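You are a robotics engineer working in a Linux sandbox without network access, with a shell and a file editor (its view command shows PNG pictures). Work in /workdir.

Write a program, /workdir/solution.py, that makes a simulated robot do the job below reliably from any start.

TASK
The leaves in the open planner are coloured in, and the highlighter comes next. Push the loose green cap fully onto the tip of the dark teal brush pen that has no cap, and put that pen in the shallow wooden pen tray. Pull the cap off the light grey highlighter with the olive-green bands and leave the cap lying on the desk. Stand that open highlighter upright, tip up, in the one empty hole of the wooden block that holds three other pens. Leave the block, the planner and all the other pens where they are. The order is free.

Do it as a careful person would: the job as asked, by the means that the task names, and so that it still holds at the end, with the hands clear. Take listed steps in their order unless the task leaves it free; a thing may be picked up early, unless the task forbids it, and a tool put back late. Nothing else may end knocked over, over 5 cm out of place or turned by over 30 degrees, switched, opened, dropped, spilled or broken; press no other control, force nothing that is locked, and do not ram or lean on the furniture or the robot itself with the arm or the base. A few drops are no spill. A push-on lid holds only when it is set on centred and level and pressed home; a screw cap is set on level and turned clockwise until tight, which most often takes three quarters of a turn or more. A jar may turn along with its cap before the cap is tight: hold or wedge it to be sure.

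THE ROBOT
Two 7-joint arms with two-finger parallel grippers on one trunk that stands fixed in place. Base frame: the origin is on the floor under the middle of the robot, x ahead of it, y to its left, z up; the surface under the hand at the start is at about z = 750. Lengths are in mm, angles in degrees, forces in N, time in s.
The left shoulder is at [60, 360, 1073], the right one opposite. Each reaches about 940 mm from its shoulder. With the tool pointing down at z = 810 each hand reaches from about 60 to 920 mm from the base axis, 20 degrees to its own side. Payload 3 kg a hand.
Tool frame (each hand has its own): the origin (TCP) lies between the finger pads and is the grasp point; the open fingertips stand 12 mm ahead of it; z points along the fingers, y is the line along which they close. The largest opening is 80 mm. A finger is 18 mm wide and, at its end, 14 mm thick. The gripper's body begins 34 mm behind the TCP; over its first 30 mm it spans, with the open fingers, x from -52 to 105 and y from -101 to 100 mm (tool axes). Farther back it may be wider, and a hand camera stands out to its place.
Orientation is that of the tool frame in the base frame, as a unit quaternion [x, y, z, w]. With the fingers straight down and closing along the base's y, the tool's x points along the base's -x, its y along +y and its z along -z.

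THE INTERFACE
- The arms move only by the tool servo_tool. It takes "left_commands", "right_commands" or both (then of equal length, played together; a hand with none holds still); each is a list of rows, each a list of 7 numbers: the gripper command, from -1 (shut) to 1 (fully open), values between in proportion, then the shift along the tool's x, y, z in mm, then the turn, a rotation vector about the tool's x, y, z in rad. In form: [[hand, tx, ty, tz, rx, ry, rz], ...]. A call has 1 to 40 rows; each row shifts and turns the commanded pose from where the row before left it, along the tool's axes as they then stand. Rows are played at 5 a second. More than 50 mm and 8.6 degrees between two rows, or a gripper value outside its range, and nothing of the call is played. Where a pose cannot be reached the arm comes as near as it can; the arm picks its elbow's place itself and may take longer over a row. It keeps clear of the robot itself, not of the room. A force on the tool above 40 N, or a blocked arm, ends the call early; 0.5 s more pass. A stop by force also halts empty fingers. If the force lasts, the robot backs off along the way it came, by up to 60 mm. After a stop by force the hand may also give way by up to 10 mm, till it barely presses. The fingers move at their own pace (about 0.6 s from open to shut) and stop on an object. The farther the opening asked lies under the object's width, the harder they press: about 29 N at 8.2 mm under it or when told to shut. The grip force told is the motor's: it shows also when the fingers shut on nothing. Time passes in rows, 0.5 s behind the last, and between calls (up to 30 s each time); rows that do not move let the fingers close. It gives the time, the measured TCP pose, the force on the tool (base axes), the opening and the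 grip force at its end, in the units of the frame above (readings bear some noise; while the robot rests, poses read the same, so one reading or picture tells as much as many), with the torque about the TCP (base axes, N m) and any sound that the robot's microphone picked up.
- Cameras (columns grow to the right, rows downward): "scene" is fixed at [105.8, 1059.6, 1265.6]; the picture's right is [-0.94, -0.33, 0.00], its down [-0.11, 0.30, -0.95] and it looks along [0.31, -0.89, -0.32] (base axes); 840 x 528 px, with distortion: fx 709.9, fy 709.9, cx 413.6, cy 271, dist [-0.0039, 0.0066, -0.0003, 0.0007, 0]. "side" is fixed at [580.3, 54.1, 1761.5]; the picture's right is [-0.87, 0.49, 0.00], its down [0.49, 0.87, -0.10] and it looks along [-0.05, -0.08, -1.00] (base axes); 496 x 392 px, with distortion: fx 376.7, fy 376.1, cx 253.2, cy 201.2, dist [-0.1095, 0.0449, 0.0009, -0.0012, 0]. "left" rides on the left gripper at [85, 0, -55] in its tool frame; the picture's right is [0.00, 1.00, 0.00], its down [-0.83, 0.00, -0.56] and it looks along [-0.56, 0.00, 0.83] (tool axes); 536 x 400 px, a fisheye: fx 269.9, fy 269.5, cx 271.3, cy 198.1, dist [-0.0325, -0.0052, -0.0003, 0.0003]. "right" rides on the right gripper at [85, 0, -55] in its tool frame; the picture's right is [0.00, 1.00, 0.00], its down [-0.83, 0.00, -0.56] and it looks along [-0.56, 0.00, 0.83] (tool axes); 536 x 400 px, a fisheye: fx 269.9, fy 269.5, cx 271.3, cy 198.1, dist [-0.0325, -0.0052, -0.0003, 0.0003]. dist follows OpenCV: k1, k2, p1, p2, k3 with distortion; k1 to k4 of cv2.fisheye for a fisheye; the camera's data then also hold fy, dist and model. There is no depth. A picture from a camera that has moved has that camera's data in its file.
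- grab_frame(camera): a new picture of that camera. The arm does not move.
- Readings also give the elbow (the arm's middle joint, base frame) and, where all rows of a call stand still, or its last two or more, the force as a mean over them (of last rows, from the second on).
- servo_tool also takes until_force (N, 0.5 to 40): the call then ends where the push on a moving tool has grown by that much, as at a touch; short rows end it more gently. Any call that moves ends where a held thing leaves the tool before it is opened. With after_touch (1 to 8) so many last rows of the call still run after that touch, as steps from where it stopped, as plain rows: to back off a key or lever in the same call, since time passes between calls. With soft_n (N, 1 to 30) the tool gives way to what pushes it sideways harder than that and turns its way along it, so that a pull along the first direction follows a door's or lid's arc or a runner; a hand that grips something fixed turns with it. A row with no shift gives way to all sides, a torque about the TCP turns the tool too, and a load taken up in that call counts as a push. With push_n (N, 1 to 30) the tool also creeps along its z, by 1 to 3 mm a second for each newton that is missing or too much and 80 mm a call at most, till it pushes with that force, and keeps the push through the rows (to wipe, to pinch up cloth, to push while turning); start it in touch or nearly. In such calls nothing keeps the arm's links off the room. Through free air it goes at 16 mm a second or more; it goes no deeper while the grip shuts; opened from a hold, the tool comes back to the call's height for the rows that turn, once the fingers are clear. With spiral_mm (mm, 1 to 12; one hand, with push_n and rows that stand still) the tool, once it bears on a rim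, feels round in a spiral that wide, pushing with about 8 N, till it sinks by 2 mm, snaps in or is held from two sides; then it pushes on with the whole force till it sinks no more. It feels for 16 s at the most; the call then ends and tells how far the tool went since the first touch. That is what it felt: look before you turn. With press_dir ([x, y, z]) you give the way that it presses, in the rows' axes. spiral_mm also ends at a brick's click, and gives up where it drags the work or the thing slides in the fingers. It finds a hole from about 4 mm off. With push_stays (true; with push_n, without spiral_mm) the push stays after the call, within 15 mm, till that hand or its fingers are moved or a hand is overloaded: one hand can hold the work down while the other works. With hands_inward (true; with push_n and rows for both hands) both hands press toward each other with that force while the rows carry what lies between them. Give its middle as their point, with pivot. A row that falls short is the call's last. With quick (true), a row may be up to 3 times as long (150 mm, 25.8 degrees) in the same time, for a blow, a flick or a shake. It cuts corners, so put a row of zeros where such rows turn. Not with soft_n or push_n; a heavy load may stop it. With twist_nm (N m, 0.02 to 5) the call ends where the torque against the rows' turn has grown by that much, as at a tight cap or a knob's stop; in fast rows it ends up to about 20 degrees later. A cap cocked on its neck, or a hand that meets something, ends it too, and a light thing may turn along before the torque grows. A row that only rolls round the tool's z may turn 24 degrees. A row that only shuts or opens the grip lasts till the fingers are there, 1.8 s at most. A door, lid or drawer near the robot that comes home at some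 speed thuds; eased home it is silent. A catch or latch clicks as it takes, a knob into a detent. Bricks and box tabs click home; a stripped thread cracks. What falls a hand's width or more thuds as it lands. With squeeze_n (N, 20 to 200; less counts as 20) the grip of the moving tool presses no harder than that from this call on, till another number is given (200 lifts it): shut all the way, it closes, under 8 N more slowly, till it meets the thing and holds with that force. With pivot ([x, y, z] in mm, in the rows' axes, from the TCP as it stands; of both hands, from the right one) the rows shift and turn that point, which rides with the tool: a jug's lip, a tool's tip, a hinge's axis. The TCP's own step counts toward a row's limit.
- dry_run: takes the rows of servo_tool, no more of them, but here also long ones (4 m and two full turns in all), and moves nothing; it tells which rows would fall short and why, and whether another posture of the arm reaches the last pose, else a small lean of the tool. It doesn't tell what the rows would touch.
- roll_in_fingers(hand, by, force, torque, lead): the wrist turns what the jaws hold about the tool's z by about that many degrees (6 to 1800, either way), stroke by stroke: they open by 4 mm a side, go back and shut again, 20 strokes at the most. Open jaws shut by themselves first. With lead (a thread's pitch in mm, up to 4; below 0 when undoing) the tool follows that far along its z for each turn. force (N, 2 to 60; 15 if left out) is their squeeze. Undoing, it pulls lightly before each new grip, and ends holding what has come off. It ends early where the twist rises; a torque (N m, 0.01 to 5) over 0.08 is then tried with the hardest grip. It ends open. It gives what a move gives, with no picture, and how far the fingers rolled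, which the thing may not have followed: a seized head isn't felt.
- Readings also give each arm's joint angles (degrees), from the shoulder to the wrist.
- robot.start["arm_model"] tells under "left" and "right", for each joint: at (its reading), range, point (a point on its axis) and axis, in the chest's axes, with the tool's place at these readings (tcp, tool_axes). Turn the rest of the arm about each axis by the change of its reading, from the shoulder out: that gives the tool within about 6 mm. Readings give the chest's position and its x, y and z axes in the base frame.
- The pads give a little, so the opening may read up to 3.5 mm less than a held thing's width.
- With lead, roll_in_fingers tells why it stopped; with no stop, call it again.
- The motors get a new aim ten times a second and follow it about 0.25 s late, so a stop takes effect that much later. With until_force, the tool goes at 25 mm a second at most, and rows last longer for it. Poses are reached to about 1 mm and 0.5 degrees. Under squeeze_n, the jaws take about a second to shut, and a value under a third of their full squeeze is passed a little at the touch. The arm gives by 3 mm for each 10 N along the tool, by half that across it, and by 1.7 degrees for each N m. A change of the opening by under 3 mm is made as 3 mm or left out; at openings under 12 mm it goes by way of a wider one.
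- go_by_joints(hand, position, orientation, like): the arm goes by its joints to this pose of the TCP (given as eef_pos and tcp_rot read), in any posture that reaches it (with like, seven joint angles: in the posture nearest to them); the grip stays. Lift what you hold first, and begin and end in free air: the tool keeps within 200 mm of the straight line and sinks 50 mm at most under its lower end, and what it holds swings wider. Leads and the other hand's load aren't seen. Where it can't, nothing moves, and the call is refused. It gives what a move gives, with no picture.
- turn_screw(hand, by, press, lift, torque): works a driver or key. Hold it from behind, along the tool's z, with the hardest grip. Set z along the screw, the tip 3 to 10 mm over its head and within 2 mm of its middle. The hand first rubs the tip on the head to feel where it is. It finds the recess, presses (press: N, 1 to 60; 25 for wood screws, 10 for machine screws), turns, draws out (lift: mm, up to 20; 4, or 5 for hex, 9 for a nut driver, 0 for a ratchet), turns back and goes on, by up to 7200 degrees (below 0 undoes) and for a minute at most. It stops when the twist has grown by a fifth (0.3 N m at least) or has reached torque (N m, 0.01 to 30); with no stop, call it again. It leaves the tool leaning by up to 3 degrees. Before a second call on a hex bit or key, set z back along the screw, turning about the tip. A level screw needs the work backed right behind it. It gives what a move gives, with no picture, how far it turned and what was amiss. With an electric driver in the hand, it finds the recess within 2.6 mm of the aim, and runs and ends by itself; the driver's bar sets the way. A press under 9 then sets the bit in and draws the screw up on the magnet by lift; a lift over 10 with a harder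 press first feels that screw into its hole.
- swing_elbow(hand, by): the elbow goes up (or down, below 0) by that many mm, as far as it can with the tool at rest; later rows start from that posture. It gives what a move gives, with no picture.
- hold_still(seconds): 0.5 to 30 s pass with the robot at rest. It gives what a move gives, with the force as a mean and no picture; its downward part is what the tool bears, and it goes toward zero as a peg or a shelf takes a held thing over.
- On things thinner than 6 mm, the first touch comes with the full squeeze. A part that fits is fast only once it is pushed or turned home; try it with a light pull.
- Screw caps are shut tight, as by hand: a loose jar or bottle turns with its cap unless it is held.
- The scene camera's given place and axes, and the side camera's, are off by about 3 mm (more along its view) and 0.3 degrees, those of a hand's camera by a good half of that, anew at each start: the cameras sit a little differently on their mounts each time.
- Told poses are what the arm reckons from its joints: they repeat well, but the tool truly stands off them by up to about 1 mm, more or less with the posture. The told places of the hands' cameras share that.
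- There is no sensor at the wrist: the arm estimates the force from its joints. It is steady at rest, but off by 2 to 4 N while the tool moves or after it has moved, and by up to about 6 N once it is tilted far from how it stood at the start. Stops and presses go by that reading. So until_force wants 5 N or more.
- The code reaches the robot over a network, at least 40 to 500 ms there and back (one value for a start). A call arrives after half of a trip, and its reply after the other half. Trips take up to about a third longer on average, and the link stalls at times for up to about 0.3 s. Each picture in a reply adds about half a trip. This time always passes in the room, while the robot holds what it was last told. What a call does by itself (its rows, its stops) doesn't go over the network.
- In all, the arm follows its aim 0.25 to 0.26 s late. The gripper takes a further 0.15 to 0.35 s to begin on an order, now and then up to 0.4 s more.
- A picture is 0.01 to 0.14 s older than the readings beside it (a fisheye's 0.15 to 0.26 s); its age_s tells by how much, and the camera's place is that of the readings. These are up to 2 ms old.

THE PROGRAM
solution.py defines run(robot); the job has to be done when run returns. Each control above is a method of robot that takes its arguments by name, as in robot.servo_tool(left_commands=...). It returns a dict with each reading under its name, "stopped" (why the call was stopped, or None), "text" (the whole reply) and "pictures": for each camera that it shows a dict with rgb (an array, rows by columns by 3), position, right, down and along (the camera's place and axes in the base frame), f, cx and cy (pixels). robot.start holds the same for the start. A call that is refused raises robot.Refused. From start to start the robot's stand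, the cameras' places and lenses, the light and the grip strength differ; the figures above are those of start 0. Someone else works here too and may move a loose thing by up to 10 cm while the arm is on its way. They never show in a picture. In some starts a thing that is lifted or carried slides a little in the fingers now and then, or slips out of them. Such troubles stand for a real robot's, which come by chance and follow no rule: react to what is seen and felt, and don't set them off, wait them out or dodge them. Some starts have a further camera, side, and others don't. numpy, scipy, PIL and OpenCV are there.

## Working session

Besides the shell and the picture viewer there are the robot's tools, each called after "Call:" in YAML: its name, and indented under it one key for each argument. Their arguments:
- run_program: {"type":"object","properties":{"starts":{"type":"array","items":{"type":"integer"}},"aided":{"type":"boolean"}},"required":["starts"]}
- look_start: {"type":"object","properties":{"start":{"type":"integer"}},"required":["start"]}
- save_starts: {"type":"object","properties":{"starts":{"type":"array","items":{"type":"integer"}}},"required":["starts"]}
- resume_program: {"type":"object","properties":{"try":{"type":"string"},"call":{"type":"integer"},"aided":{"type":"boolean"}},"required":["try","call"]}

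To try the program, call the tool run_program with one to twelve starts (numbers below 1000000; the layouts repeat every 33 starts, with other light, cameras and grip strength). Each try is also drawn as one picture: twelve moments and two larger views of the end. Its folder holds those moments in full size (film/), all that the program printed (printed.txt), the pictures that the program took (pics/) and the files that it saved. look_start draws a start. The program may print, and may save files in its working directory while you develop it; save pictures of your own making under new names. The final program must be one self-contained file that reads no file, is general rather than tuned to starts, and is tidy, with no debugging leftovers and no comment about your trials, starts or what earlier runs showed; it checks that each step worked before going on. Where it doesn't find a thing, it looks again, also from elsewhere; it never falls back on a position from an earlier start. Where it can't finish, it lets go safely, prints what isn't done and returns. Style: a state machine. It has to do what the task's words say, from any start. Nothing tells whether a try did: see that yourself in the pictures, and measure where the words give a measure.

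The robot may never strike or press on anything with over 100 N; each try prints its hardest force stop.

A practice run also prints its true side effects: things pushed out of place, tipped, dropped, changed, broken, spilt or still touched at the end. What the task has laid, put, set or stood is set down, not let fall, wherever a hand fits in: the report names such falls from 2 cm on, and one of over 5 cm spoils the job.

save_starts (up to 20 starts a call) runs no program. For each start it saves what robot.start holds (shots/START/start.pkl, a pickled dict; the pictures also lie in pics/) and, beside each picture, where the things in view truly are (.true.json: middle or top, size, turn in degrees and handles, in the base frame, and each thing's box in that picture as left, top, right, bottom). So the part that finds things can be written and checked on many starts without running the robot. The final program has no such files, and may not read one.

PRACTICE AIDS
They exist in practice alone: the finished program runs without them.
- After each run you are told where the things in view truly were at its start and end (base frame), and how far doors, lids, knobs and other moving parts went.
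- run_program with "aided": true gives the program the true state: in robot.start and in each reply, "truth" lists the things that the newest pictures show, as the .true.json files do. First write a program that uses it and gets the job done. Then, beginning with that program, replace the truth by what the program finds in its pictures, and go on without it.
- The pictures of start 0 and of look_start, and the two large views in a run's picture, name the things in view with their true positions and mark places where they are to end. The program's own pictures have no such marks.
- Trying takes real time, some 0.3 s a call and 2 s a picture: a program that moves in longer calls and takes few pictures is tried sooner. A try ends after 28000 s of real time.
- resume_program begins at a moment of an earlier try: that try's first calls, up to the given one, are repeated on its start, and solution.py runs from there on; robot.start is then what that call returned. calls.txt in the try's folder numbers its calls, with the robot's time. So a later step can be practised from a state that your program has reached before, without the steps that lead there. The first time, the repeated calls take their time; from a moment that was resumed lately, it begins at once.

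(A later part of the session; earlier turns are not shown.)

Call:
run_program:
  starts: [54,48,51]
  aided: true

```text
start 54: the program ran to its end; ended at 284 s after 125 calls; force stops 0; side effects: none; picture: runs/028_start54/film.png
truly, at the start (base frame, mm): sage brush pen middle [768.0, -154.0, 767.0], turned 13.0 degrees; pen tray top [450.0, -200.0, 755.0], turned -90.0 degrees; olive highlighter middle [418.0, 50.0, 756.0], turned -90.0 degrees; marker stand's hole top [520.0, 206.0, 754.0], turned 90.0 degrees; blush highlighter cap middle [521.0, 180.0, 872.0], turned -180.0 degrees; sepia fineliner cap middle [521.0, 154.0, 872.0], turned -180.0 degrees; black fineliner cap middle [521.0, 128.0, 872.0], turned -180.0 degrees; blush highlighter middle [520.0, 180.0, 816.0], turned -180.0 degrees; sepia fineliner middle [520.0, 154.0, 816.0], turned -180.0 degrees; binder clip lever middle [701.0, 131.0, 765.0], turned to 32.9 degrees (shut 0.0, open 67.0); black fineliner middle [520.0, 128.0, 816.0], turned -180.0 degrees; wire binder clip middle [698.0, 142.0, 752.0], turned 107.0 degrees; sand brush pen middle [561.0, 280.0, 755.0], turned 90.0 degrees; marker stand middle [520.0, 167.0, 779.0], turned 90.0 degrees; brick pen cap middle [520.0, -217.0, 761.0], turned -90.0 degrees; mist pen cap middle [522.0, -197.0, 761.0], turned -90.0 degrees
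truly, at the end (base frame, mm): sage brush pen middle [455.0, -271.0, 761.0], turned 106.0 degrees; pen tray top [450.0, -200.0, 755.0], turned -90.0 degrees; olive highlighter middle [520.0, 206.0, 816.0], turned 0.0 degrees; marker stand's hole top [520.0, 206.0, 754.0], turned 90.0 degrees; olive highlighter cap middle [642.0, -255.0, 755.0], turned 90.0 degrees; rose brush pen middle [717.0, -267.0, 755.0], turned 154.0 degrees; black fineliner cap middle [521.0, 128.0, 872.0], turned 180.0 degrees; sepia fineliner cap middle [521.0, 154.0, 872.0], turned 180.0 degrees; rose pen cap middle [751.0, -199.0, 756.0], turned 154.0 degrees; brick pen cap middle [520.0, -217.0, 761.0], turned -90.0 degrees; blush highlighter cap middle [521.0, 180.0, 872.0], turned 180.0 degrees; mist pen cap middle [522.0, -197.0, 761.0], turned -90.0 degrees; cocoa pen cap middle [521.0, -176.0, 761.0], turned -90.0 degrees; binder clip lever middle [701.0, 131.0, 765.0], turned to 32.2 degrees (shut 0.0, open 67.0); left calendar page middle [727.0, 66.0, 762.0], its own corners [[609.0, 96.0, 764.0], [653.0, -34.0, 759.0], [847.0, 35.0, 759.0], [799.0, 164.0, 764.0]], 100% lying open; sky pen cap middle [520.0, -156.0, 761.0], turned -90.0 degrees
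truly, parts that move: binder clip lever turns from 0 (shut) to 67 (open) degrees: 32.9 at the start, 32.2 to 32.9 on the way, 32.2 at the end; binder clip lever turns from 0 (shut) to 67 (open) degrees: 32.9 at the start, 32.1 to 32.9 on the way, 32.3 at the end; binder clip lever turns from 0 (shut) to 68 (open) degrees: 31.4 at the start, 31.4 to 31.4 on the way, 31.4 at the end; planner cover turns from 0 (shut) to 180 (open) degrees: 177.9 at the start, 177.9 to 177.9 on the way, 177.9 at the end; binder clip lever turns from 0 (shut) to 68 (open) degrees: 31.4 at the start, 31.4 to 31.4 on the way, 31.4 at the end
                                                                                                                                                                                                                                                                                                                                                                                                                                                                                                                                                                                                                                                                                                                                                                                                                                                                                                                                                                                                                                                                                                                                                                                                                                                                                                                                                                                                                                                                                                                                                                                                                                                                                                                                                                                                                                           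                                                                                                                                                                                                                                                                                                                                                                                                                                                                                                                                                                                                                                                                   
END 283.5 c125 {} ['lay_cap', 'mate', 'press', 'stand', 'stow', 'uncap', 'withdraw']

start 48: the program ran to its end; ended at 301 s after 125 calls; force stops 0; side effects: none; picture: runs/028_start48/film.png
truly, at the start (base frame, mm): sage brush pen middle [768.0, -154.0, 767.0], turned 13.0 degrees; pen tray top [450.0, -200.0, 755.0], turned -90.0 degrees; olive highlighter middle [418.0, 50.0, 756.0], turned -90.0 degrees; marker stand's hole top [520.0, 206.0, 754.0], turned 90.0 degrees; blush highlighter cap middle [521.0, 180.0, 872.0], turned -180.0 degrees; sepia fineliner cap middle [521.0, 154.0, 872.0], turned -180.0 degrees; black fineliner cap middle [521.0, 128.0, 872.0], turned -180.0 degrees; brick pen cap middle [520.0, -217.0, 761.0], turned -90.0 degrees; mist pen cap middle [522.0, -197.0, 761.0], turned -90.0 degrees; cocoa pen cap middle [521.0, -176.0, 761.0], turned -90.0 degrees; sky pen cap middle [520.0, -156.0, 761.0], turned -90.0 degrees; plum pen cap middle [522.0, -135.0, 761.0], turned -90.0 degrees; rose brush pen middle [717.0, -267.0, 755.0], turned 154.0 degrees; coral pen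 cap middle [521.0, -115.0, 761.0], turned -90.0 degrees; blush highlighter middle [520.0, 180.0, 816.0], turned -180.0 degrees; sepia fineliner middle [520.0, 154.0, 816.0], turned -180.0 degrees
truly, at the end (base frame, mm): sage brush pen middle [456.0, -269.0, 761.0], turned 106.0 degrees; pen tray top [450.0, -200.0, 755.0], turned -90.0 degrees; olive highlighter middle [520.0, 206.0, 816.0], turned 0.0 degrees; marker stand's hole top [520.0, 206.0, 754.0], turned 90.0 degrees; olive highlighter cap middle [656.0, -252.0, 755.0], turned 89.0 degrees; rose brush pen middle [717.0, -267.0, 755.0], turned 154.0 degrees; black fineliner cap middle [521.0, 128.0, 872.0], turned 180.0 degrees; sepia fineliner cap middle [521.0, 154.0, 872.0], turned 180.0 degrees; rose pen cap middle [751.0, -199.0, 756.0], turned 154.0 degrees; brick pen cap middle [520.0, -217.0, 761.0], turned -90.0 degrees; blush highlighter cap middle [521.0, 180.0, 872.0], turned 180.0 degrees; mist pen cap middle [522.0, -196.0, 761.0], turned -90.0 degrees; cocoa pen cap middle [521.0, -176.0, 761.0], turned -90.0 degrees; binder clip lever middle [701.0, 130.0, 765.0], turned to 32.3 degrees (shut 0.0, open 67.0); sky pen cap middle [520.0, -155.0, 761.0], turned -90.0 degrees; left calendar page middle [727.0, 66.0, 762.0], its own corners [[609.0, 96.0, 764.0], [653.0, -34.0, 759.0], [847.0, 35.0, 759.0], [799.0, 164.0, 764.0]], 100% lying open
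truly, parts that move: binder clip lever turns from 0 (shut) to 67 (open) degrees: 32.9 at the start, 32.3 to 32.9 on the way, 32.5 at the end; binder clip lever turns from 0 (shut) to 68 (open) degrees: 31.4 at the start, 31.4 to 31.4 on the way, 31.4 at the end; planner cover turns from 0 (shut) to 180 (open) degrees: 177.9 at the start, 177.9 to 177.9 on the way, 177.9 at the end; binder clip lever turns from 0 (shut) to 67 (open) degrees: 32.4 at the start, 32.3 to 34 on the way, 32.3 at the end; binder clip lever turns from 0 (shut) to 68 (open) degrees: 31.4 at the start, 31.4 to 31.4 on the way, 31.4 at the end
                                                                                                                                                                                                                                                                                                                                                                                                                                                                                                                                                                                                                                                                                                                                                                                                                                                                                                                                                                                                                                                                                                                                                                                                                                                                                                                                                                                                                                                                                                                                                                                                                                                                                                                                                                                                                                             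                                                                                                                                                                                                                                                                                                                                                                                                                                                                                                                                                                                                                                                                 
END 300.7 c125 {} ['lay_cap', 'mate', 'press', 'stand', 'stow', 'uncap', 'withdraw']

start 51: the program ran to its end; ended at 362 s after 140 calls; force stops 0; side effects: none; picture: runs/028_start51/film.png
truly, at the start (base frame, mm): sage brush pen middle [768.0, -104.0, 767.0], turned 13.0 degrees; pen tray top [450.0, -150.0, 755.0], turned -90.0 degrees; olive highlighter middle [418.0, 100.0, 756.0], turned -90.0 degrees; marker stand's hole top [520.0, 256.0, 754.0], turned 90.0 degrees; sepia fineliner cap middle [521.0, 204.0, 872.0], turned 180.0 degrees; black fineliner cap middle [521.0, 178.0, 872.0], turned 180.0 degrees; blush highlighter cap middle [521.0, 230.0, 872.0], turned 180.0 degrees; sepia fineliner middle [520.0, 204.0, 816.0], turned 180.0 degrees; black fineliner middle [520.0, 178.0, 816.0], turned 180.0 degrees; blush highlighter middle [520.0, 230.0, 816.0], turned 180.0 degrees; rose brush pen middle [717.0, -217.0, 755.0], turned 154.0 degrees; brick pen cap middle [520.0, -167.0, 761.0], turned -90.0 degrees; mist pen cap middle [522.0, -147.0, 761.0], turned -90.0 degrees; cocoa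 pen cap middle [521.0, -126.0, 761.0], turned -90.0 degrees; sky pen cap middle [520.0, -106.0, 761.0], turned -90.0 degrees; rose pen cap middle [751.0, -149.0, 756.0], turned 154.0 degrees
truly, at the end (base frame, mm): sage brush pen middle [456.0, -220.0, 761.0], turned 106.0 degrees; pen tray top [450.0, -150.0, 755.0], turned -90.0 degrees; olive highlighter middle [520.0, 255.0, 816.0], turned -1.0 degrees; marker stand's hole top [520.0, 256.0, 754.0], turned 90.0 degrees; olive highlighter cap middle [643.0, -247.0, 755.0], turned 3.0 degrees; rose brush pen middle [717.0, -217.0, 755.0], turned 154.0 degrees; black fineliner cap middle [521.0, 178.0, 872.0], turned 180.0 degrees; sepia fineliner cap middle [521.0, 204.0, 872.0], turned 180.0 degrees; eraser middle [580.0, -420.0, 756.0], turned -70.0 degrees; brick pen cap middle [520.0, -167.0, 761.0], turned -90.0 degrees; rose pen cap middle [751.0, -149.0, 756.0], turned 154.0 degrees; left calendar page middle [727.0, 116.0, 762.0], its own corners [[609.0, 146.0, 764.0], [653.0, 16.0, 759.0], [847.0, 84.0, 759.0], [799.0, 214.0, 764.0]], 100% lying open; blush highlighter cap middle [521.0, 230.0, 872.0], turned 180.0 degrees; mist pen cap middle [522.0, -147.0, 761.0], turned -90.0 degrees; planner cover middle [726.0, 118.0, 757.0], turned to 177.9 degrees (shut 0.0, open 180.0); binder clip lever middle [701.0, 180.0, 765.0], turned to 32.3 degrees (shut 0.0, open 67.0)
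truly, parts that move: binder clip lever turns from 0 (shut) to 67 (open) degrees: 32.9 at the start, 32.1 to 32.9 on the way, 32.2 at the end; planner cover turns from 0 (shut) to 180 (open) degrees: 177.9 at the start, 177.9 to 177.9 on the way, 177.9 at the end; binder clip lever turns from 0 (shut) to 68 (open) degrees: 31.4 at the start, 31.4 to 31.4 on the way, 31.4 at the end; binder clip lever turns from 0 (shut) to 67 (open) degrees: 32.9 at the start, 32.3 to 32.9 on the way, 32.3 at the end; label printer's power key slides from 0 (shut) to 2 (open) mm: -0 at the start, -0 to -0 on the way, -0 at the end; cassette flap turns from 0 (shut) to 110 (open) degrees: -0 at the start, -0 to -0 on the way, -0 at the end
                                                                                                                                                                                                                                                                                                                                                                                                                                                                                                                                                                                                                                                                                                                                                                                                                                                                                                                                                                                                                                                                                                                                                                                                                                                                                                                                                                                                                                                                                                                                                                                                                                                                                                                                  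                                                                                                                                                                                                                                                                                                                                                                                                                                                                                                                                                                                                                                                                                                                                                                
END 361.3 c140 {'lay_cap': 1} ['lay_cap', 'mate', 'press', 'stand', 'stow', 'uncap', 'withdraw']
```

```bash
cd /workdir; ls; cat dev/build.sh; wc -l src/*.py; cat src/p0_head.py
```

```text
dev
pics
runs
shots
solution.py
src
src_019
src_020
src_023
src_027
start0
view
#!/bin/bash
cd /workdir; cat src/p0_head.py src/p1_vision.py src/p2_rig.py src/p3_job.py > solution.py
[ "$1" = final ] || cat dev/hook.py $2 >> solution.py
python3 -m pyflakes solution.py 2>/dev/null; python3 -c "import ast;ast.parse(open('solution.py').read())"; wc -l solution.py
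   86 src/p0_head.py
  447 src/p1_vision.py
  214 src/p2_rig.py
  685 src/p3_job.py
 1432 total
"""Cap the brush pen and lay it in the tray; uncap the highlighter and stand it in the block.

Lengths are in mm, angles in degrees, forces in N.
"""
from collections import Counter, defaultdict, namedtuple
from functools import partial
from itertools import product

import cv2
import numpy as np
from scipy.optimize import least_squares
from scipy.spatial.transform import Rotation

DESK = 750.0
UP = np.array([0.0, 0.0, 1.0])
SIDES = ("left", "right")


# ---------------------------------------------------------------- geometry

def unit(vector):
    return vector / (np.linalg.norm(vector, axis=-1, keepdims=True) + 1e-9)


def level(azimuth):
    """The level unit vector with this azimuth."""
    return np.array([np.cos(np.radians(azimuth)), np.sin(np.radians(azimuth)), 0.0])


def azimuth_of(vector):
    return np.degrees(np.arctan2(vector[1], vector[0]))


def wrap(angle):
    return (angle + 180.0) % 360.0 - 180.0


def turn(rotation_vector):
    return Rotation.from_rotvec(rotation_vector, degrees=True).as_matrix()


def attitude(heading, pitch=0.0, lean=0.0):
    """Axes with z down and x at the heading; pitch lifts x, lean rolls about the heading."""
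    return Rotation.from_euler("ZXY", [heading, lean, -pitch], degrees=True).as_matrix() * [1, -1, -1]


def angles_of(axes):
    """Heading, pitch and lean: the inverse of attitude()."""
    heading, lean, pitch = Rotation.from_matrix(axes * [1, -1, -1]).as_euler("ZXY", degrees=True)
    return np.array([heading, -pitch, lean])


class Pose:
    """A place and three axes, the columns of a matrix."""

    def __init__(self, place=(0.0, 0.0, 0.0), axes=np.eye(3)):
        self.place = np.array(place, float)
        self.axes = np.array(axes, float)

    def __mul__(self, other):
        return Pose(self.outer(other.place), self.axes @ other.axes)

    def inverse(self):
        return Pose(self.inner(np.zeros(3)), self.axes.T)

    def outer(self, points):
        return np.asarray(points) @ self.axes.T + self.place

    def inner(self, points):
        return (np.asarray(points) - self.place) @ self.axes

    def along(self, distance):
        """The point at this distance along the x axis."""
        return self.place + distance * self.axes[:, 0]

    def shifted(self, shift):
        return Pose(self.place + shift, self.axes)

    def nudged(self, change):
        """Shifted along and turned about its own axes."""
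        return self * Pose(change[:3], turn(change[3:6]))


def is_upright(pose):
    return abs(pose.axes[2, 0]) > 0.8
```

```bash
cd /workdir; cat src/p1_vision.py
```

```text
# ---------------------------------------------------------------- pictures

# The range of each paint in log R/G, log G/B and log brightness against the desk.
PAINTS = {
    "teal": ((-1.0, -0.19), (-0.2, 0.14), (-2.4, -0.05)),
    "green": ((-0.22, -0.07), (0.14, 0.6), (-1.7, 0.1)),
    "brush": ((-0.1, 0.03), (0.0, 0.3), (-1.6, -0.15)),
    "grey": ((-0.09, 0.09), (-0.1, 0.2), (-0.75, 0.3)),
    "band": ((-0.05, 0.11), (0.33, 0.85), (-1.3, 0.3)),
    "slate": ((-0.16, -0.03), (-0.12, 0.08), (-1.1, 0.05)),
    "wood": ((0.13, 0.36), (0.3, 0.8), (-0.7, 0.6)),
    "paper": ((-0.08, 0.05), (-0.12, 0.14), (-0.25, 9.0)),
    "pale": ((0.1, 0.19), (0.21, 0.34), (-0.3, 0.6)),
    "dark": ((-0.04, 1.0), (-1.0, 1.5), (-9.0, -0.55)),
}
PAINT_FADE = np.array([0.08, 0.1, 0.3])
DESK_TINT = np.array([0.21, 0.48])

Hand = namedtuple("Hand", "pose opening load")


def hand_boxes(opening):
    """Boxes in the tool frame that hide what lies behind them: body, pads and finger links."""
    half = opening / 2
    boxes = [((-32, -100, -100), (26, 100, -36))]
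    for low, high in (((-10, half, -11), (10, half + 16, 13)), ((-10, half + 9, -40), (11, half + 29, -5))):
        boxes += [(low, high), ((low[0], -high[1], low[2]), (high[0], -low[1], high[2]))]
    return boxes


class View:
    """A picture from a hand's camera, with a map of how well each pixel matches each paint."""

    def __init__(self, side, picture, camera, hands):
        self.side, self.camera, self.hands = side, camera, hands
        self.focal = np.array([picture["f"], picture["fy"]])
        self.centre = np.array([picture["cx"], picture["cy"]])
        self.bend = np.r_[picture["dist"][3::-1], 1.0]
        self.rgb = cv2.GaussianBlur(np.asarray(picture["rgb"], np.float32), (0, 0), 0.7)
        self.maps = self._paint_maps()

    def _paint_maps(self):
        logs = np.log(self.rgb + 4)
        tone = np.dstack([-np.diff(logs, axis=2), logs.mean(axis=2)])
        glare = self.rgb[..., 0] > 247
        desk = (np.abs(tone[..., :2] - DESK_TINT) < (0.17, 0.25)).all(axis=2) & (tone[..., 2] > 4) & ~glare
        tone -= np.median(tone[desk], axis=0) - np.r_[DESK_TINT, 0] if desk.mean() > 0.02 else (0, 0, 4.8)
        tone[glare, 0] = 0.45 * tone[glare, 1]
        maps = {}
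        for name, ranges in PAINTS.items():
            low, high = np.transpose(ranges)
            maps[name] = np.clip(1 - np.maximum(low - tone, tone - high) / PAINT_FADE, 0, 1).prod(axis=2)
        maps["thing"] = 1 - np.maximum(maps["wood"], maps["paper"])
        slope = sum(cv2.Sobel(logs, -1, k, 1 - k, scale=0.125) ** 2 for k in (0, 1)).mean(axis=2)
        maps["edge"] = slope / (slope + 0.04 ** 2)
        maps["shade"] = np.clip(0.3 + (cv2.GaussianBlur(tone[..., 2], (0, 0), 4) - tone[..., 2]) / 0.2, 0, 1)
        return {name: image.astype(np.float32) for name, image in maps.items()}

    def project(self, points, camera=None):
        rays = (camera or self.camera).inner(points)
        aside = np.hypot(rays[..., :1], rays[..., 1:2]) + 1e-9
        angle = np.arctan2(aside, rays[..., 2:])
        return rays[..., :2] / aside * angle * np.polyval(self.bend, angle ** 2) * self.focal + self.centre

    def paint_at(self, paint, points):
        return sample(self.maps[paint], self.project(points))

    def sees(self, points, through=None):
        """Which points lie in the picture, hidden neither by a hand nor by its load (but for hand `through`)."""
        pixels = self.project(points)
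        seen = ((pixels > 2) & (pixels < np.array(self.rgb.shape[1::-1]) - 3)).all(axis=-1)
        seen &= unit(self.camera.inner(points))[..., 2] > 0.52
        for side, hand in self.hands.items():
            blinds = [(hand.pose, box) for box in hand_boxes(hand.opening)]
            if hand.load and side != through:
                rod = hand.load.shape
                blinds.append((hand.pose * hand.load.pose, ((rod.rear, -7, -5), (rod.front, 7, 5))))
            for frame, (low, high) in blinds:
                eye = frame.inner(self.camera.place)
                rays = frame.inner(points) - eye + 1e-9
                first, second = (low - eye) / rays, (high - eye) / rays
                enter, leave = np.minimum(first, second).max(axis=-1), np.maximum(first, second).min(axis=-1)
                seen &= (enter > leave) | (enter > 1) | (leave < 0)
        return seen

    def pixel_size(self, point):
        return np.linalg.norm(point - self.camera.place) / self.focal[0]


def sample(image, pixels):
    pixels = np.asarray(pixels, np.float32)
    return cv2.remap(image, pixels[..., 0], pixels[..., 1], cv2.INTER_LINEAR)


def grid(xs, ys, z):
    """Points on a level plane, as an array of len(xs) by len(ys)."""
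    return np.stack(np.meshgrid(xs, ys, [z], indexing="ij"), axis=-1)[:, :, 0].astype(float)


# ---------------------------------------------------------------- shapes
#
# A shape gives, in its own frame and for a camera at `eye`,
#   probes: groups of points that show a paint (weight above 0) or don't (below 0),
#   marks:  points on its outline, each with the directions across and along the outline.
# A search over a whole picture starts from its `key`, a point and a paint, with the origin at
# height `rest` over the desk; it goes in steps of `grain` and through `sweep` degrees, and a
# score of `enough` counts as found.

Probe = namedtuple("Probe", "paint weight points")


class Rod:
    """A pen or a cap: a radius and paints along its x axis; a telltale paint sets it apart from look-alikes."""

    rest, grain, sweep, slack = 10.0, 2.0, 360, (4, 3, 6, 0, 4, 3)

    def __init__(self, name, profile, paints, key, enough, girth_slack=0.01, telltale=None):
        self.name, self.profile, self.paints, self.telltale = name, profile, paints, telltale
        self.enough, self.girth_slack = enough, girth_slack
        self.key = next((np.array([key, 0.0, 0.0]), paint) for low, high, paint in paints if low <= key <= high)
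        self.stations, self.radii = np.transpose(profile)
        self.rear, self.front = self.stations[[0, -1]]
        self.length = self.front - self.rear

    def capped(self, name, cap, middle, key):
        """This pen with the middle of a cap at the given station."""
        mouth = middle + cap.rear
        profile = [(s, r) for s, r in self.profile if s <= mouth] + [(s + middle + 0.01, r) for s, r in cap.profile]
        paints = [(low, min(high, mouth), paint) for low, high, paint in self.paints if low < mouth]
        paints += [(low + middle, high + middle, paint) for low, high, paint in cap.paints]
        return Rod(name, profile, paints, key, self.enough, cap.girth_slack)

    def beyond(self, station):
        """The part of this pen between a station and its tip."""
        profile = [(station, self.radius(station))] + [(s, r) for s, r in self.profile if s > station]
        paints = [(max(low, station), high, paint) for low, high, paint in self.paints if high > station]
        return Rod(self.name, profile, paints, self.key[0][0], self.enough)

    def radius(self, station):
        return np.interp(station, self.stations, self.radii)

    def _surface(self, eye, stations, across, extra=0.0):
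        """Points on the side that faces the eye; across runs from -1 to 1 between the outlines."""
        facing = unit(eye * [0, 1, 1])
        sideways = np.cross([1, 0, 0], facing)
        stations = np.asarray(stations, float)[:, None]
        radius = self.radius(stations) + extra
        return np.vstack([stations * [1, 0, 0] + radius * (k * sideways + np.sqrt(1 - k * k) * facing)
                          for k in across])

    def _end(self, eye, outward, beyond=0.0):
        """Where the outline crosses the axis at the rear (outward -1) or the front (1)."""
        stations, rims = np.tile(self.stations, 2), np.r_[self.radii, -self.radii]
        last = np.argmax(outward * np.arctan2(stations - eye[0], np.hypot(*eye[1:]) - rims))
        return np.array([[stations[last] + outward * beyond, 0, 0]]) + rims[last] * unit(eye * [0, 1, 1])

    def probes(self, eye, pixel, lying):
        margin = 0.8 + 1.2 * pixel
        groups = []
        for low, high, paint in self.paints:
            count = int(np.clip((high - low) / 4, 2, 24))
            stations = low + (high - low) * (np.arange(count) + 0.5) / count
            weight = np.sqrt(high - low) * (2.2 if paint == self.telltale else 1)
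            groups.append(Probe(paint, weight, self._surface(eye, stations, (-0.5, 0, 0.5))))
            groups.append(Probe(paint, -0.7 * weight, self._surface(eye, stations, (-1, 1), margin)))
        for outward, paint in ((-1, self.paints[0][2]), (1, self.paints[-1][2])):
            groups.append(Probe(paint, -4.0, np.vstack([self._end(eye, outward, margin + k) for k in (0, 2, 5)])))
        outline = self._surface(eye, np.linspace(self.rear + 1, self.front - 1, 24), (-1, 1))
        groups.append(Probe("edge", 0.5 * credit(groups), outline))
        for outward in (-1, 1) if lying else ():
            beyond = [self._end(eye, outward, margin + k) + [0, y, 0] for k in (1, 4, 8, 13) for y in (-4, 0, 4)]
            groups.append(Probe("thing", -0.3 * credit(groups), np.vstack(beyond)))
        return groups

    def marks(self, eye):
        # Stations at even steps in the picture, and none at a shoulder.
        distance = np.hypot(*eye[1:])
        bearings = np.arctan2([self.rear + 2 - eye[0], self.front - 2 - eye[0]], distance)
        stations = eye[0] + distance * np.tan(np.arange(*bearings, 0.015))
        stations = stations[np.abs(self.radius(stations + 1.5) - self.radius(stations - 1.5)) < 0.75]
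        sides = self._surface(eye, stations, (-1, 1))
        rings = [a[1] for a, b in zip(self.paints, self.paints[1:]) if a[2] != b[2] and a[1] == b[0]]
        crossings = np.vstack(3 * [self._end(eye, -1), self._end(eye, 1)] + [self._surface(eye, rings, (-0.3, 0, 0.3))])
        ahead = self._surface(eye, stations + 1, (-1, 1)) - sides
        sideways = np.cross([1, 0, 0], unit(eye * [0, 1, 1]))
        return (np.vstack([sides, crossings]), np.vstack([unit(sides * [0, 1, 1]), [[1, 0, 0]] * len(crossings)]),
                np.vstack([ahead, [sideways] * len(crossings)]))


def rectangle(half_x, half_y, z, count, middle_x=0.0):
    """Points round a level rectangle, each with the directions out of it and along its side."""
    points, directions = [], []
    for k in np.linspace(-1, 1, count + 2)[1:-1]:
        for sign in (-1, 1):
            points += [(middle_x + sign * half_x, k * half_y, z), (middle_x + k * half_x, sign * half_y, z)]
            directions += [(sign, 0, 0), (0, sign, 0)]
    return np.array(points), np.array(directions, float), np.cross(UP, directions)


class Tray:
    """The shallow pen tray, its x axis along the pens."""

    name, enough, girth_slack = "pen tray", 0.7, 0.0
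    rest, grain, sweep, slack = 0.0, 4.0, 180, (4, 4, 0, 0, 0, 1.5)
    half, wall, floor, top = np.array([104.0, 125.0]), 5.0, 5.0, 16.0
    key = (np.array([99.0, 120.0, 16.0]), "edge")

    def ring(self, outside, count=10):
        return rectangle(*(self.half + outside), self.top, count)

    def probes(self, eye, pixel, lying):
        rim = self.ring(-self.wall / 2)[0]
        return [Probe("edge", 1.0, self.ring(-self.wall)[0]), Probe("shade", 1.0, self.ring(-self.wall - 2)[0]),
                Probe("wood", 0.7, rim), Probe("edge", 0.5, self.ring(0)[0]), Probe("shade", -1.0, rim),
                Probe("edge", -1.0, self.ring(10)[0]), Probe("wood", 0.5, self.ring(22)[0])]

    def marks(self, eye):
        return self.ring(-self.wall, 20)


class Block:
    """The wooden block, its x axis along the row of holes and toward the empty one."""

    name, enough, girth_slack = "wooden block", 0.8, 0.0
    rest, grain, sweep, slack = 0.0, 2.5, 360, (3, 3, 0, 0, 0, 3)
    half, top, depth, pen_top = np.array([56.0, 23.0]), 58.0, 54.0, 140.0
    hole, hole_half, pens = np.array([39.0, 0.0, 58.0]), 7.0, (-39.0, -13.0, 13.0)
    key = (hole, "dark")

    def rim(self, outside, count):
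        return rectangle(self.hole_half + outside, self.hole_half + outside, self.top, count, self.hole[0])

    def probes(self, eye, pixel, lying):
        shafts = np.array([(x, 0, z) for x in self.pens for z in np.linspace(self.top + 8, self.pen_top - 6, 7)])
        beside = np.cross(UP, unit((eye - shafts) * [1, 1, 0]))
        return [Probe("dark", 1.0, self.rim(-3.5, 2)[0]), Probe("dark", 1.0, shafts[:14]),
                Probe("pale", 2.0, self.rim(4.0, 3)[0]), Probe("thing", 1.0, shafts[14:]),
                Probe("teal", -2.0, shafts), Probe("edge", 1.0, self.rim(0, 3)[0]),
                Probe("edge", 1.0, np.vstack([shafts - 5.5 * beside, shafts + 5.5 * beside])),
                Probe("pale", 2.0, rectangle(*(self.half - 5), self.top, 6)[0]),
                Probe("wood", 1.0, rectangle(*(self.half + 12), self.top, 6)[0])]

    def marks(self, eye):
        return [np.vstack(pair) for pair in zip(self.rim(0, 5), rectangle(*self.half, self.top, 3))]

    def solid(self):
        """Points on the block and its pens, to keep the hands away from."""
        pens = [(x, 0, z) for x in self.pens for z in np.linspace(self.top, self.pen_top, 9)]
        return np.vstack([rectangle(*self.half, z, 9)[0] for z in (15, 35, self.top)] + [pens])


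PEN = Rod("brush pen",
          [(-89, 3.9), (-45, 4.95), (0, 5.05), (51, 5.05), (51.1, 4.25), (62, 4.25), (63.5, 4.4), (77.6, 2.6),
           (77.7, 2.45), (84, 1.6), (89.2, 0.35)],
          [(-89, -75, "teal"), (-75, 51, "teal"), (51, 77.6, "teal"), (77.6, 87, "brush")],
          key=0, enough=0.8, telltale="brush")
PEN_CAP = Rod("green cap", [(-24, 6.7), (0, 6.5), (22, 6.1), (23.6, 5.5)],
              [(-24, -7.2, "teal"), (-7.2, 23.6, "green")], key=8, enough=0.8, girth_slack=0.04)
MARKER = Rod("open highlighter",
             [(-62.5, 3.8), (-59.5, 4.9), (-52, 5.35), (37.2, 5.5), (37.3, 4.35), (45, 4.35), (52, 3.65), (55, 3.1),
              (55.1, 2.05), (61.5, 1.4)],
             [(-62.5, 10, "grey"), (10, 15.4, "band"), (15.4, 19.1, "grey"), (19.1, 24.5, "band"),
              (24.5, 28, "grey"), (28, 33.5, "band"), (33.5, 55, "grey"), (55, 61.5, "band")], key=22, enough=0.7)
MARKER_CAP = Rod("highlighter's cap", [(-18, 5.75), (18, 5.55)], [(-18, 10, "slate"), (13.5, 18, "slate")],
                 key=-4, enough=0.7, girth_slack=0.02)
PEN_CAP_SEAT, MARKER_CAP_SEAT = 75.0, 55.4
CAPPED_PEN = PEN.capped("capped brush pen", PEN_CAP, PEN_CAP_SEAT, key=83)
CAPPED_MARKER = MARKER.capped("highlighter", MARKER_CAP, MARKER_CAP_SEAT, key=22)
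TRAY, BLOCK = Tray(), Block()


# ---------------------------------------------------------------- fitting shapes to pictures

# A shape with a guess at its pose (in the base frame, or in the tool frame of `hand`) and the
# slack of that guess: shifts along and turns about the shape's own axes. A `crowded` one may
# lie against or on top of other things.
Guess = namedtuple("Guess", "shape pose slack hand crowded", defaults=[None, False])
Edges = namedtuple("Edges", "points outward pixels normals weights")
Sighting = namedtuple("Sighting", "view guess pose edges score outline share", defaults=[0, 0, 0])

CAMERA_SLACK = np.array([1.5, 1.5, 1.5, 0.2, 0.2, 0.2])
SWELL_SLACK = 0.25  # pixels by which blur makes outlines swell or shrink


def carrier(view, guess):
    return view.hands[guess.hand].pose if guess.hand else Pose()


def visible(view, guess, pose, points):
    """A held thing lies midway between the pads, wherever the camera's error seems to put it."""
    if guess.hand:
        pose = Pose(pose.place * [1, 0, 1], pose.axes)
    return view.sees((carrier(view, guess) * pose).outer(points), through=guess.hand)


def credit(groups):
    return sum(max(group.weight, 0) for group in groups) + 1e-6


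def probes_for(guess, eye, pixel, lying):
    return [group for group in guess.shape.probes(eye, pixel, lying)
            if not guess.crowded or group.weight > 0 or group.paint == guess.shape.key[1]]


def visible_probes(view, guess, pose):
    """The probes that the camera can see, and their share of all."""
    placed = carrier(view, guess) * pose
    eye = placed.inner(view.camera.place)
    lying = not guess.hand and not is_upright(placed)
    groups = probes_for(guess, eye, view.pixel_size(placed.place), lying)
    seen = np.split(visible(view, guess, pose, np.vstack([group.points for group in groups])),
                    np.cumsum([len(group.points) for group in groups]))
    kept = []
    for (paint, weight, points), mask in zip(groups, seen):
        if guess.hand:  # at a grazing angle a pen only mirrors the desk, and end on it has no sides
            mask = mask & (np.abs(unit(points - eye)[:, 0]) < (0.93 if paint == "edge" else 0.79))
        if mask.any():
            kept.append(Probe(paint, weight * mask.mean(), points[mask]))
    return kept, credit(kept) / credit(groups)


def match(view, groups, pose, changes):
    """For each change of the pose, how well the picture shows the probes: 1 at best."""
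    turns = turn(changes[:, 3:6])
    total = np.zeros(len(changes))
    for group in groups:
        points = pose.outer(group.points @ turns.transpose(0, 2, 1) + changes[:, None, :3])
        total += group.weight * view.paint_at(group.paint, points).mean(axis=1)
    return total / credit(groups)


def settle(view, guess):
    """The pose near the guess that matches the picture best, by ever narrower random sampling."""
    random = np.random.default_rng(0)
    start = carrier(view, guess) * guess.pose
    mean, spread = np.zeros(6), np.eye(6)
    for _ in range(14):
        groups, _ = visible_probes(view, guess, guess.pose.nudged(mean * guess.slack))
        tries = random.multivariate_normal(mean, spread, 400)
        merit = match(view, groups, start, tries * guess.slack) - 0.006 * (tries ** 2).sum(axis=1)
        best = tries[np.argsort(-merit)[:25]]
        mean, spread = best.mean(axis=0), 0.7 * np.cov(best.T) + 0.3 * spread
    return guess.pose.nudged(mean * guess.slack)


def find_edges(view, guess, pose):
    """For each visible mark, the strongest edge near where the pose puts it."""
    placed = carrier(view, guess) * pose
    points, across, along = guess.shape.marks(placed.inner(view.camera.place))
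    seen, outward = visible(view, guess, pose, points), across[:, 0] == 0
    pixels, beside, ahead = (view.project(placed.outer(points + step)) for step in (0, across, along))
    tangents = unit(ahead - pixels)
    normals = beside - pixels - ((beside - pixels) * tangents).sum(axis=1, keepdims=True) * tangents
    # The search goes 5 pixels either way, and at least 3 mm for an end or a ring.
    strides = unit(normals) * np.maximum(0.6 * np.linalg.norm(normals, axis=1) * ~outward, 1)[:, None]
    steps = np.arange(-5.0, 5.1, 0.25)
    colours = sample(view.rgb, pixels[:, None] + steps[:, None] * strides[:, None])
    slope = np.linalg.norm(colours[:, 4:] - colours[:, :-4], axis=2)
    steps = steps[2:-2]
    peak = np.argmax(slope * np.exp(-(steps / 3.0) ** 2 / 2), axis=1)
    near = np.abs(steps - steps[peak, None]) <= 1.5
    strength = (slope * near).max(axis=1)
    crest = np.maximum(slope - 0.6 * strength[:, None], 0) * near + 1e-9
    pixels = pixels + ((crest * steps).sum(axis=1) / crest.sum(axis=1))[:, None] * strides
    return Edges(*(column[seen] for column in (points, outward, pixels, unit(normals), strength / (strength + 15))))


def fuse(sightings, cameras_err=True):
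    """The poses that explain the edges of all the sightings at once, one for each shape."""
    guesses = {s.guess.shape: s.guess for s in sightings}
    sides = sorted({s.view.side for s in sightings})
    slack = np.array([np.r_[g.slack, g.shape.girth_slack] for g in guesses.values()]
                     + [np.r_[CAMERA_SLACK * cameras_err, SWELL_SLACK]] * len(sides))

    def changes_of(x):
        return dict(zip([*guesses, *sides], x.reshape(slack.shape) * slack))

    def misfit(x, softness):
        changes, parts = changes_of(x), [x]
        for view, guess, _, edges, *_ in sightings:
            change, error = changes[guess.shape], changes[view.side]
            pose = carrier(view, guess) * guesses[guess.shape].pose.nudged(change)
            points = pose.outer(edges.points * (1 + change[6] * np.array([0, 1, 1])))
            off = ((view.project(points, view.camera.nudged(error)) - edges.pixels) * edges.normals).sum(axis=1)
            off += error[6] * edges.outward
            parts.append(edges.weights * np.sign(off) * softness * np.sqrt(np.log1p((off / softness) ** 2)) / 0.8)
        return np.concatenate(parts)

    x = np.zeros(slack.size)
    for softness in (6.0, 0.8):
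        x = least_squares(misfit, x, args=(softness,), max_nfev=15).x
    return {shape: guess.pose.nudged(changes_of(x)[shape]) for shape, guess in guesses.items()}


def sight(view, guess, search=True):
    """Look for a shape near a guess in one picture; without a search, only its edges are followed."""
    loose = guess._replace(slack=np.hypot(guess.slack, [1.5, 1.5, 1.0, 0, 0.2, 0.2]))
    pose = settle(view, loose) if search else guess.pose
    for _ in range(2):
        near = loose._replace(pose=pose, slack=np.minimum(loose.slack, 3))
        pose = fuse([Sighting(view, near, pose, find_edges(view, guess, pose))], False)[guess.shape]
    groups, share = visible_probes(view, guess, pose)
    score, outline = (match(view, some, carrier(view, guess) * pose, np.zeros((1, 6)))[0]
                      for some in (groups, [group for group in groups if group.paint == "edge"]))
    return Sighting(view, guess, pose, find_edges(view, guess, pose), score, outline, share)


def shows(sighting):
    """Whether a thing is where it was expected; from close by, glare may wash out its paints but not its outline."""
    return sighting.score + sighting.outline > 0.95


def scan(view, shape, pitch=0.0, crowded=False, count=3):
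    """Sightings of a shape anywhere on the desk in a picture; with a pitch of 90 either way it stands on end."""
    stance = Pose((0, 0, shape.length / 2), attitude(0, pitch)) if pitch else Pose((0, 0, 8 * crowded))
    key, paint = stance.outer(shape.key[0]), shape.key[1]
    span = np.arange(-400, 400, shape.grain)
    cells = grid(view.camera.place[0] + span, view.camera.place[1] + span, DESK + shape.rest + key[2])
    seeds = cells[view.paint_at(paint, cells) > 0.4]
    seeds = seeds[view.sees(seeds) & (np.linalg.norm(seeds - view.camera.place, axis=1) < 520)]
    if not len(seeds):
        return []
    seeds = np.random.default_rng(0).permutation(seeds)[:4000]
    guess = Guess(shape, stance, shape.slack, crowded=crowded)
    eye = stance.inner((250, 0, 300) if pitch else (0, 0, 400))
    groups = [group._replace(points=stance.outer(group.points)) for group in probes_for(guess, eye, 1.0, not pitch)]
    sieves = [group for group in groups if group.weight > 0][:4]
    reach = max(np.linalg.norm(group.points - key, axis=1).max() for group in groups)
    changes = []
    for heading in np.arange(0, shape.sweep, np.degrees(2 * shape.grain / reach)):
        axes = turn(heading * UP)
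        places, merit = seeds - axes @ key, 0.0
        for (paint, _, points), keep in zip(sieves, (1200, 400, 150, 60)):
            merit = merit + view.paint_at(paint, places[:, None] + points[::len(points) // 7 + 1] @ axes.T).mean(axis=1)
            best = np.argsort(-merit)[:keep]
            places, merit = places[best], merit[best]
        changes.append(np.hstack([places, np.tile(heading * UP, (len(places), 1))]))
    changes = np.vstack(changes)
    merit = match(view, groups, Pose(), changes)
    found = []
    while len(found) < count and merit.max() > 0.3:
        best = changes[np.argmax(merit)]
        found.append(sight(view, guess._replace(pose=Pose().nudged(best) * stance)))
        same = (np.linalg.norm(changes[:, :2] - best[:2], axis=1) < 20) & (np.abs(wrap(changes[:, 5] - best[5])) < 30)
        merit[same] = 0
    return sorted(found, key=lambda s: -s.score)
```

```bash
cd /workdir; cat src/p2_rig.py
```

```text
# ---------------------------------------------------------------- the arms

SHOULDERS = {"left": np.array([60.0, 360.0, 0.0]), "right": np.array([60.0, -360.0, 0.0])}
INWARD = {"left": 270.0, "right": 90.0}  # the heading of a level hand that points at the other one
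OUTWARD = {"left": 1.0, "right": -1.0}  # the sign of y on a hand's own side
RESTS = {"left": (690.0, 100.0), "right": (650.0, -280.0)}
EASY_SPAN, FULL_SPAN = 770.0, 840.0
BERTH = 220.0  # the least distance at which two hands can turn freely
WIDE, SHUT = 80.0, 0.0
GENTLE, FIRM = 20.0, 200.0  # limits of the squeeze
FINGERTIP, FINGER_HALF, WRIST = 12.0, 9.0, 210.0


class Trouble(Exception):
    """A step did not work as it should."""


class Blocked(Trouble):
    """An arm could not follow its rows."""


def other(side):
    return SIDES[side == "left"]


def is_level(pose):
    return pose.axes[2, 2] > -0.5


def span(side, point):
    """The level distance of a point from a shoulder."""
    return np.linalg.norm((point - SHOULDERS[side])[..., :2], axis=-1)


def easy_heading(side, point):
    """The heading of a hand that points down over this point with its wrist in mid range."""
    return azimuth_of(point - SHOULDERS[side]) + (135.0 if side == "left" else 225.0)


def steering(side, pose):
    """Heading, pitch and lean, the heading counted within the range through which the wrist turns."""
    angles = angles_of(pose.axes)
    middle = INWARD[side] if is_level(pose) else easy_heading(side, pose.place)
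    angles[0] = middle + wrap(angles[0] - middle)
    return angles


def can_turn(side, pose):
    return abs(steering(side, pose)[0] - easy_heading(side, pose.place)) < 172


def backed(pose, distance):
    return pose.shifted(-distance * pose.axes[:, 2])


def raised(side, pose):
    """The pose well within reach, at a height where the hand and its load clear all that is on the desk."""
    rise = max(DESK + (260 if is_level(pose) else 190) - pose.place[2], 0)
    wrist = backed(pose, WRIST).place
    beyond = max(span(side, wrist) - EASY_SPAN, 0)
    return pose.shifted(rise * UP - beyond * level(azimuth_of(wrist - SHOULDERS[side])))


def resting(side, hand_level):
    """Where a hand waits, and tips between pointing down and level: far from the desk's edges."""
    axes = attitude(INWARD[side], 90) if hand_level else attitude(INWARD[side] - 45 * OUTWARD[side])
    return raised(side, Pose((*RESTS[side], DESK), axes))


class Rig:
    """Both arms, what they hold and what the microphone heard."""

    def __init__(self, robot):
        self.robot, self.reading = robot, robot.start
        self.grips = dict.fromkeys(SIDES, WIDE)
        self.loads = dict.fromkeys(SIDES)
        self.dropped, self.sounds = {}, ""
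        self.mounts = {}
        for side in SIDES:
            picture = robot.start["pictures"][side]
            camera = Pose(picture["position"], np.transpose([picture[axis] for axis in ("right", "down", "along")]))
            self.mounts[side] = self.pose(side).inverse() * camera

    def pose(self, side):
        return Pose(self.reading[side + "_eef_pos"], Rotation.from_quat(self.reading[side + "_tcp_rot"]).as_matrix())

    def opening(self, side):
        return self.reading[side + "_opening"]

    def load_pose(self, side):
        return self.pose(side) * self.loads[side].pose

    def tool_for(self, side, pose):
        """The pose of the tool that gives its load this pose."""
        return pose * self.loads[side].pose.inverse()

    def look(self, side):
        picture = self._call(self.robot.grab_frame, camera=side)["pictures"][side]
        hands = {name: Hand(self.pose(name), self.opening(name), self.loads[name]) for name in SIDES}
        return View(side, picture, self.pose(side) * self.mounts[side], hands)

    def _call(self, control, **arguments):
        try:
            reply = control(**arguments)
        except self.robot.Refused as refusal:
            raise Trouble(f"a call was refused: {refusal}") from refusal
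        self.sounds += " ".join(line for line in reply["text"].splitlines() if line.startswith("heard"))
        return reply

    def _rows(self, side, path, stride, swing=7.5):
        rows, here = [], self.pose(side)
        for goal in path:
            start, angles = here.place, steering(side, here)
            shift, change = goal.place - start, steering(side, goal) - angles
            count = int(np.ceil(max(np.linalg.norm(shift) / stride, np.linalg.norm(change) / swing, 0.1)))
            for part in np.arange(1, count + 1) / count:
                there = Pose(start + part * shift, attitude(*(angles + part * change)))
                step, here = here.inverse() * there, there
                rows.append([*step.place, *Rotation.from_matrix(step.axes).as_rotvec()])
        return rows

    def _commands(self, side, rows):
        return {side + "_commands": [[self.grips[side] / 40 - 1, *map(float, row)] for row in rows]}

    def _play(self, rows, still, **options):
        """Play rows and then some that stand still; gives the reason if that ended early."""
        count = max(map(len, rows.values())) + still
        for first in range(0, count, 40):
            commands = {}
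            for side, own in rows.items():
                commands.update(self._commands(side, (own + [[0] * 6] * (count - len(own)))[first:first + 40]))
            self.reading = self._call(self.robot.servo_tool, **commands, **options)
            self.check_loads()
            if "out of reach" in self.reading["text"]:
                raise Blocked("an arm cannot go where it was sent")
            if self.reading["stopped"]:
                return self.reading["stopped"]
        return None

    def check_loads(self):
        lost = [side for side in SIDES if self.loads[side] and self.opening(side) < 4]
        for side in lost:
            self.dropped[self.loads[side].shape] = self.load_pose(side)
            self.loads[side] = None
        if lost:
            raise Trouble(f"the {lost[0]} hand has lost its load")

    def move(self, paths, stride=35.0):
        """Lead one hand or both straight from each pose of its path to the next."""
        stopped = self._play({side: self._rows(side, path, stride) for side, path in paths.items()}, still=2)
        if stopped:
            raise Trouble(stopped)

    def shift(self, side, shift, stride=15.0):
        self.move({side: [self.pose(side).shifted(shift)]}, stride)

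    def touch(self, side, goal, force=5.0, stride=1.0):
        """Creep toward a pose; true if the hand or its load met something on the way."""
        return bool(self._play({side: self._rows(side, [goal], stride)}, still=0, until_force=force))

    def jaws(self, side, opening, squeeze=FIRM):
        self.grips[side] = opening
        if self._play({side: []}, still=4, squeeze_n=squeeze):
            self._play({side: []}, still=4)

    def release(self, side):
        self.loads[side] = None
        self.jaws(side, min(self.opening(side) + 13, WIDE))

    def route(self, side, goal):
        here = self.pose(side)
        tipping = [resting(side, is_level(pose)) for pose in (here, goal)] if is_level(here) != is_level(goal) else []
        return [raised(side, here), *tipping, raised(side, goal), goal]

    def lead(self, side, poses):
        """By how much a hand stands farther to its own side than all these poses."""
        return min(OUTWARD[side] * (self.pose(side).place[1] - pose.place[1]) for pose in poses)

    def travel(self, goals):
        """Take the hands up, across and down to their goals; one that has none or is in the way makes way first."""
        if self.lead("left", [self.pose("right")]) < BERTH:
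            self.part()
        for side, goal in goals.items():
            route = self.route(side, goal)
            if other(side) not in goals or self.lead(other(side), route) < BERTH:
                self.make_way(other(side), route)
        self.move({side: self.route(side, goal) for side, goal in goals.items()})

    def make_way(self, side, poses, gap=1.5 * BERTH):
        """Take a hand up and to its rest, or so much farther out that it keeps this gap from the poses."""
        here, outward = self.pose(side), OUTWARD[side]
        out = max(outward * RESTS[side][1], *(outward * pose.place[1] + gap for pose in poses))
        goal = resting(side, is_level(here) and out < 440)
        goal.place[1] = outward * out
        if outward * here.place[1] < out - 25 or here.place[2] < goal.place[2] - 25:
            self.move({side: self.route(side, goal)})

    def part(self):
        """Take the hands apart, the higher one first; one that is held up steps out and tries again."""
        for side in sorted(SIDES, key=lambda side: -self.pose(side).place[2]):
            gap = BERTH * (0.7 if is_level(self.pose(side)) else 1.5)
            try:
                self.make_way(side, [self.pose(other(side))], gap)
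            except Blocked:
                self.shift(side, (0, 60 * OUTWARD[side], 40))
                self.make_way(side, [self.pose(other(side))], gap)

    def reaches(self, side, goal):
        """Whether a hand can come to a pose along its fingers, with a little reach to spare."""
        goal = goal.shifted(6 * level(azimuth_of(goal.place - SHOULDERS[side])))
        rows = self._rows(side, self.route(side, backed(goal, 60)) + [goal], stride=200, swing=30)
        return "would fall short" not in self._call(self.robot.dry_run, **self._commands(side, rows))["text"]
```

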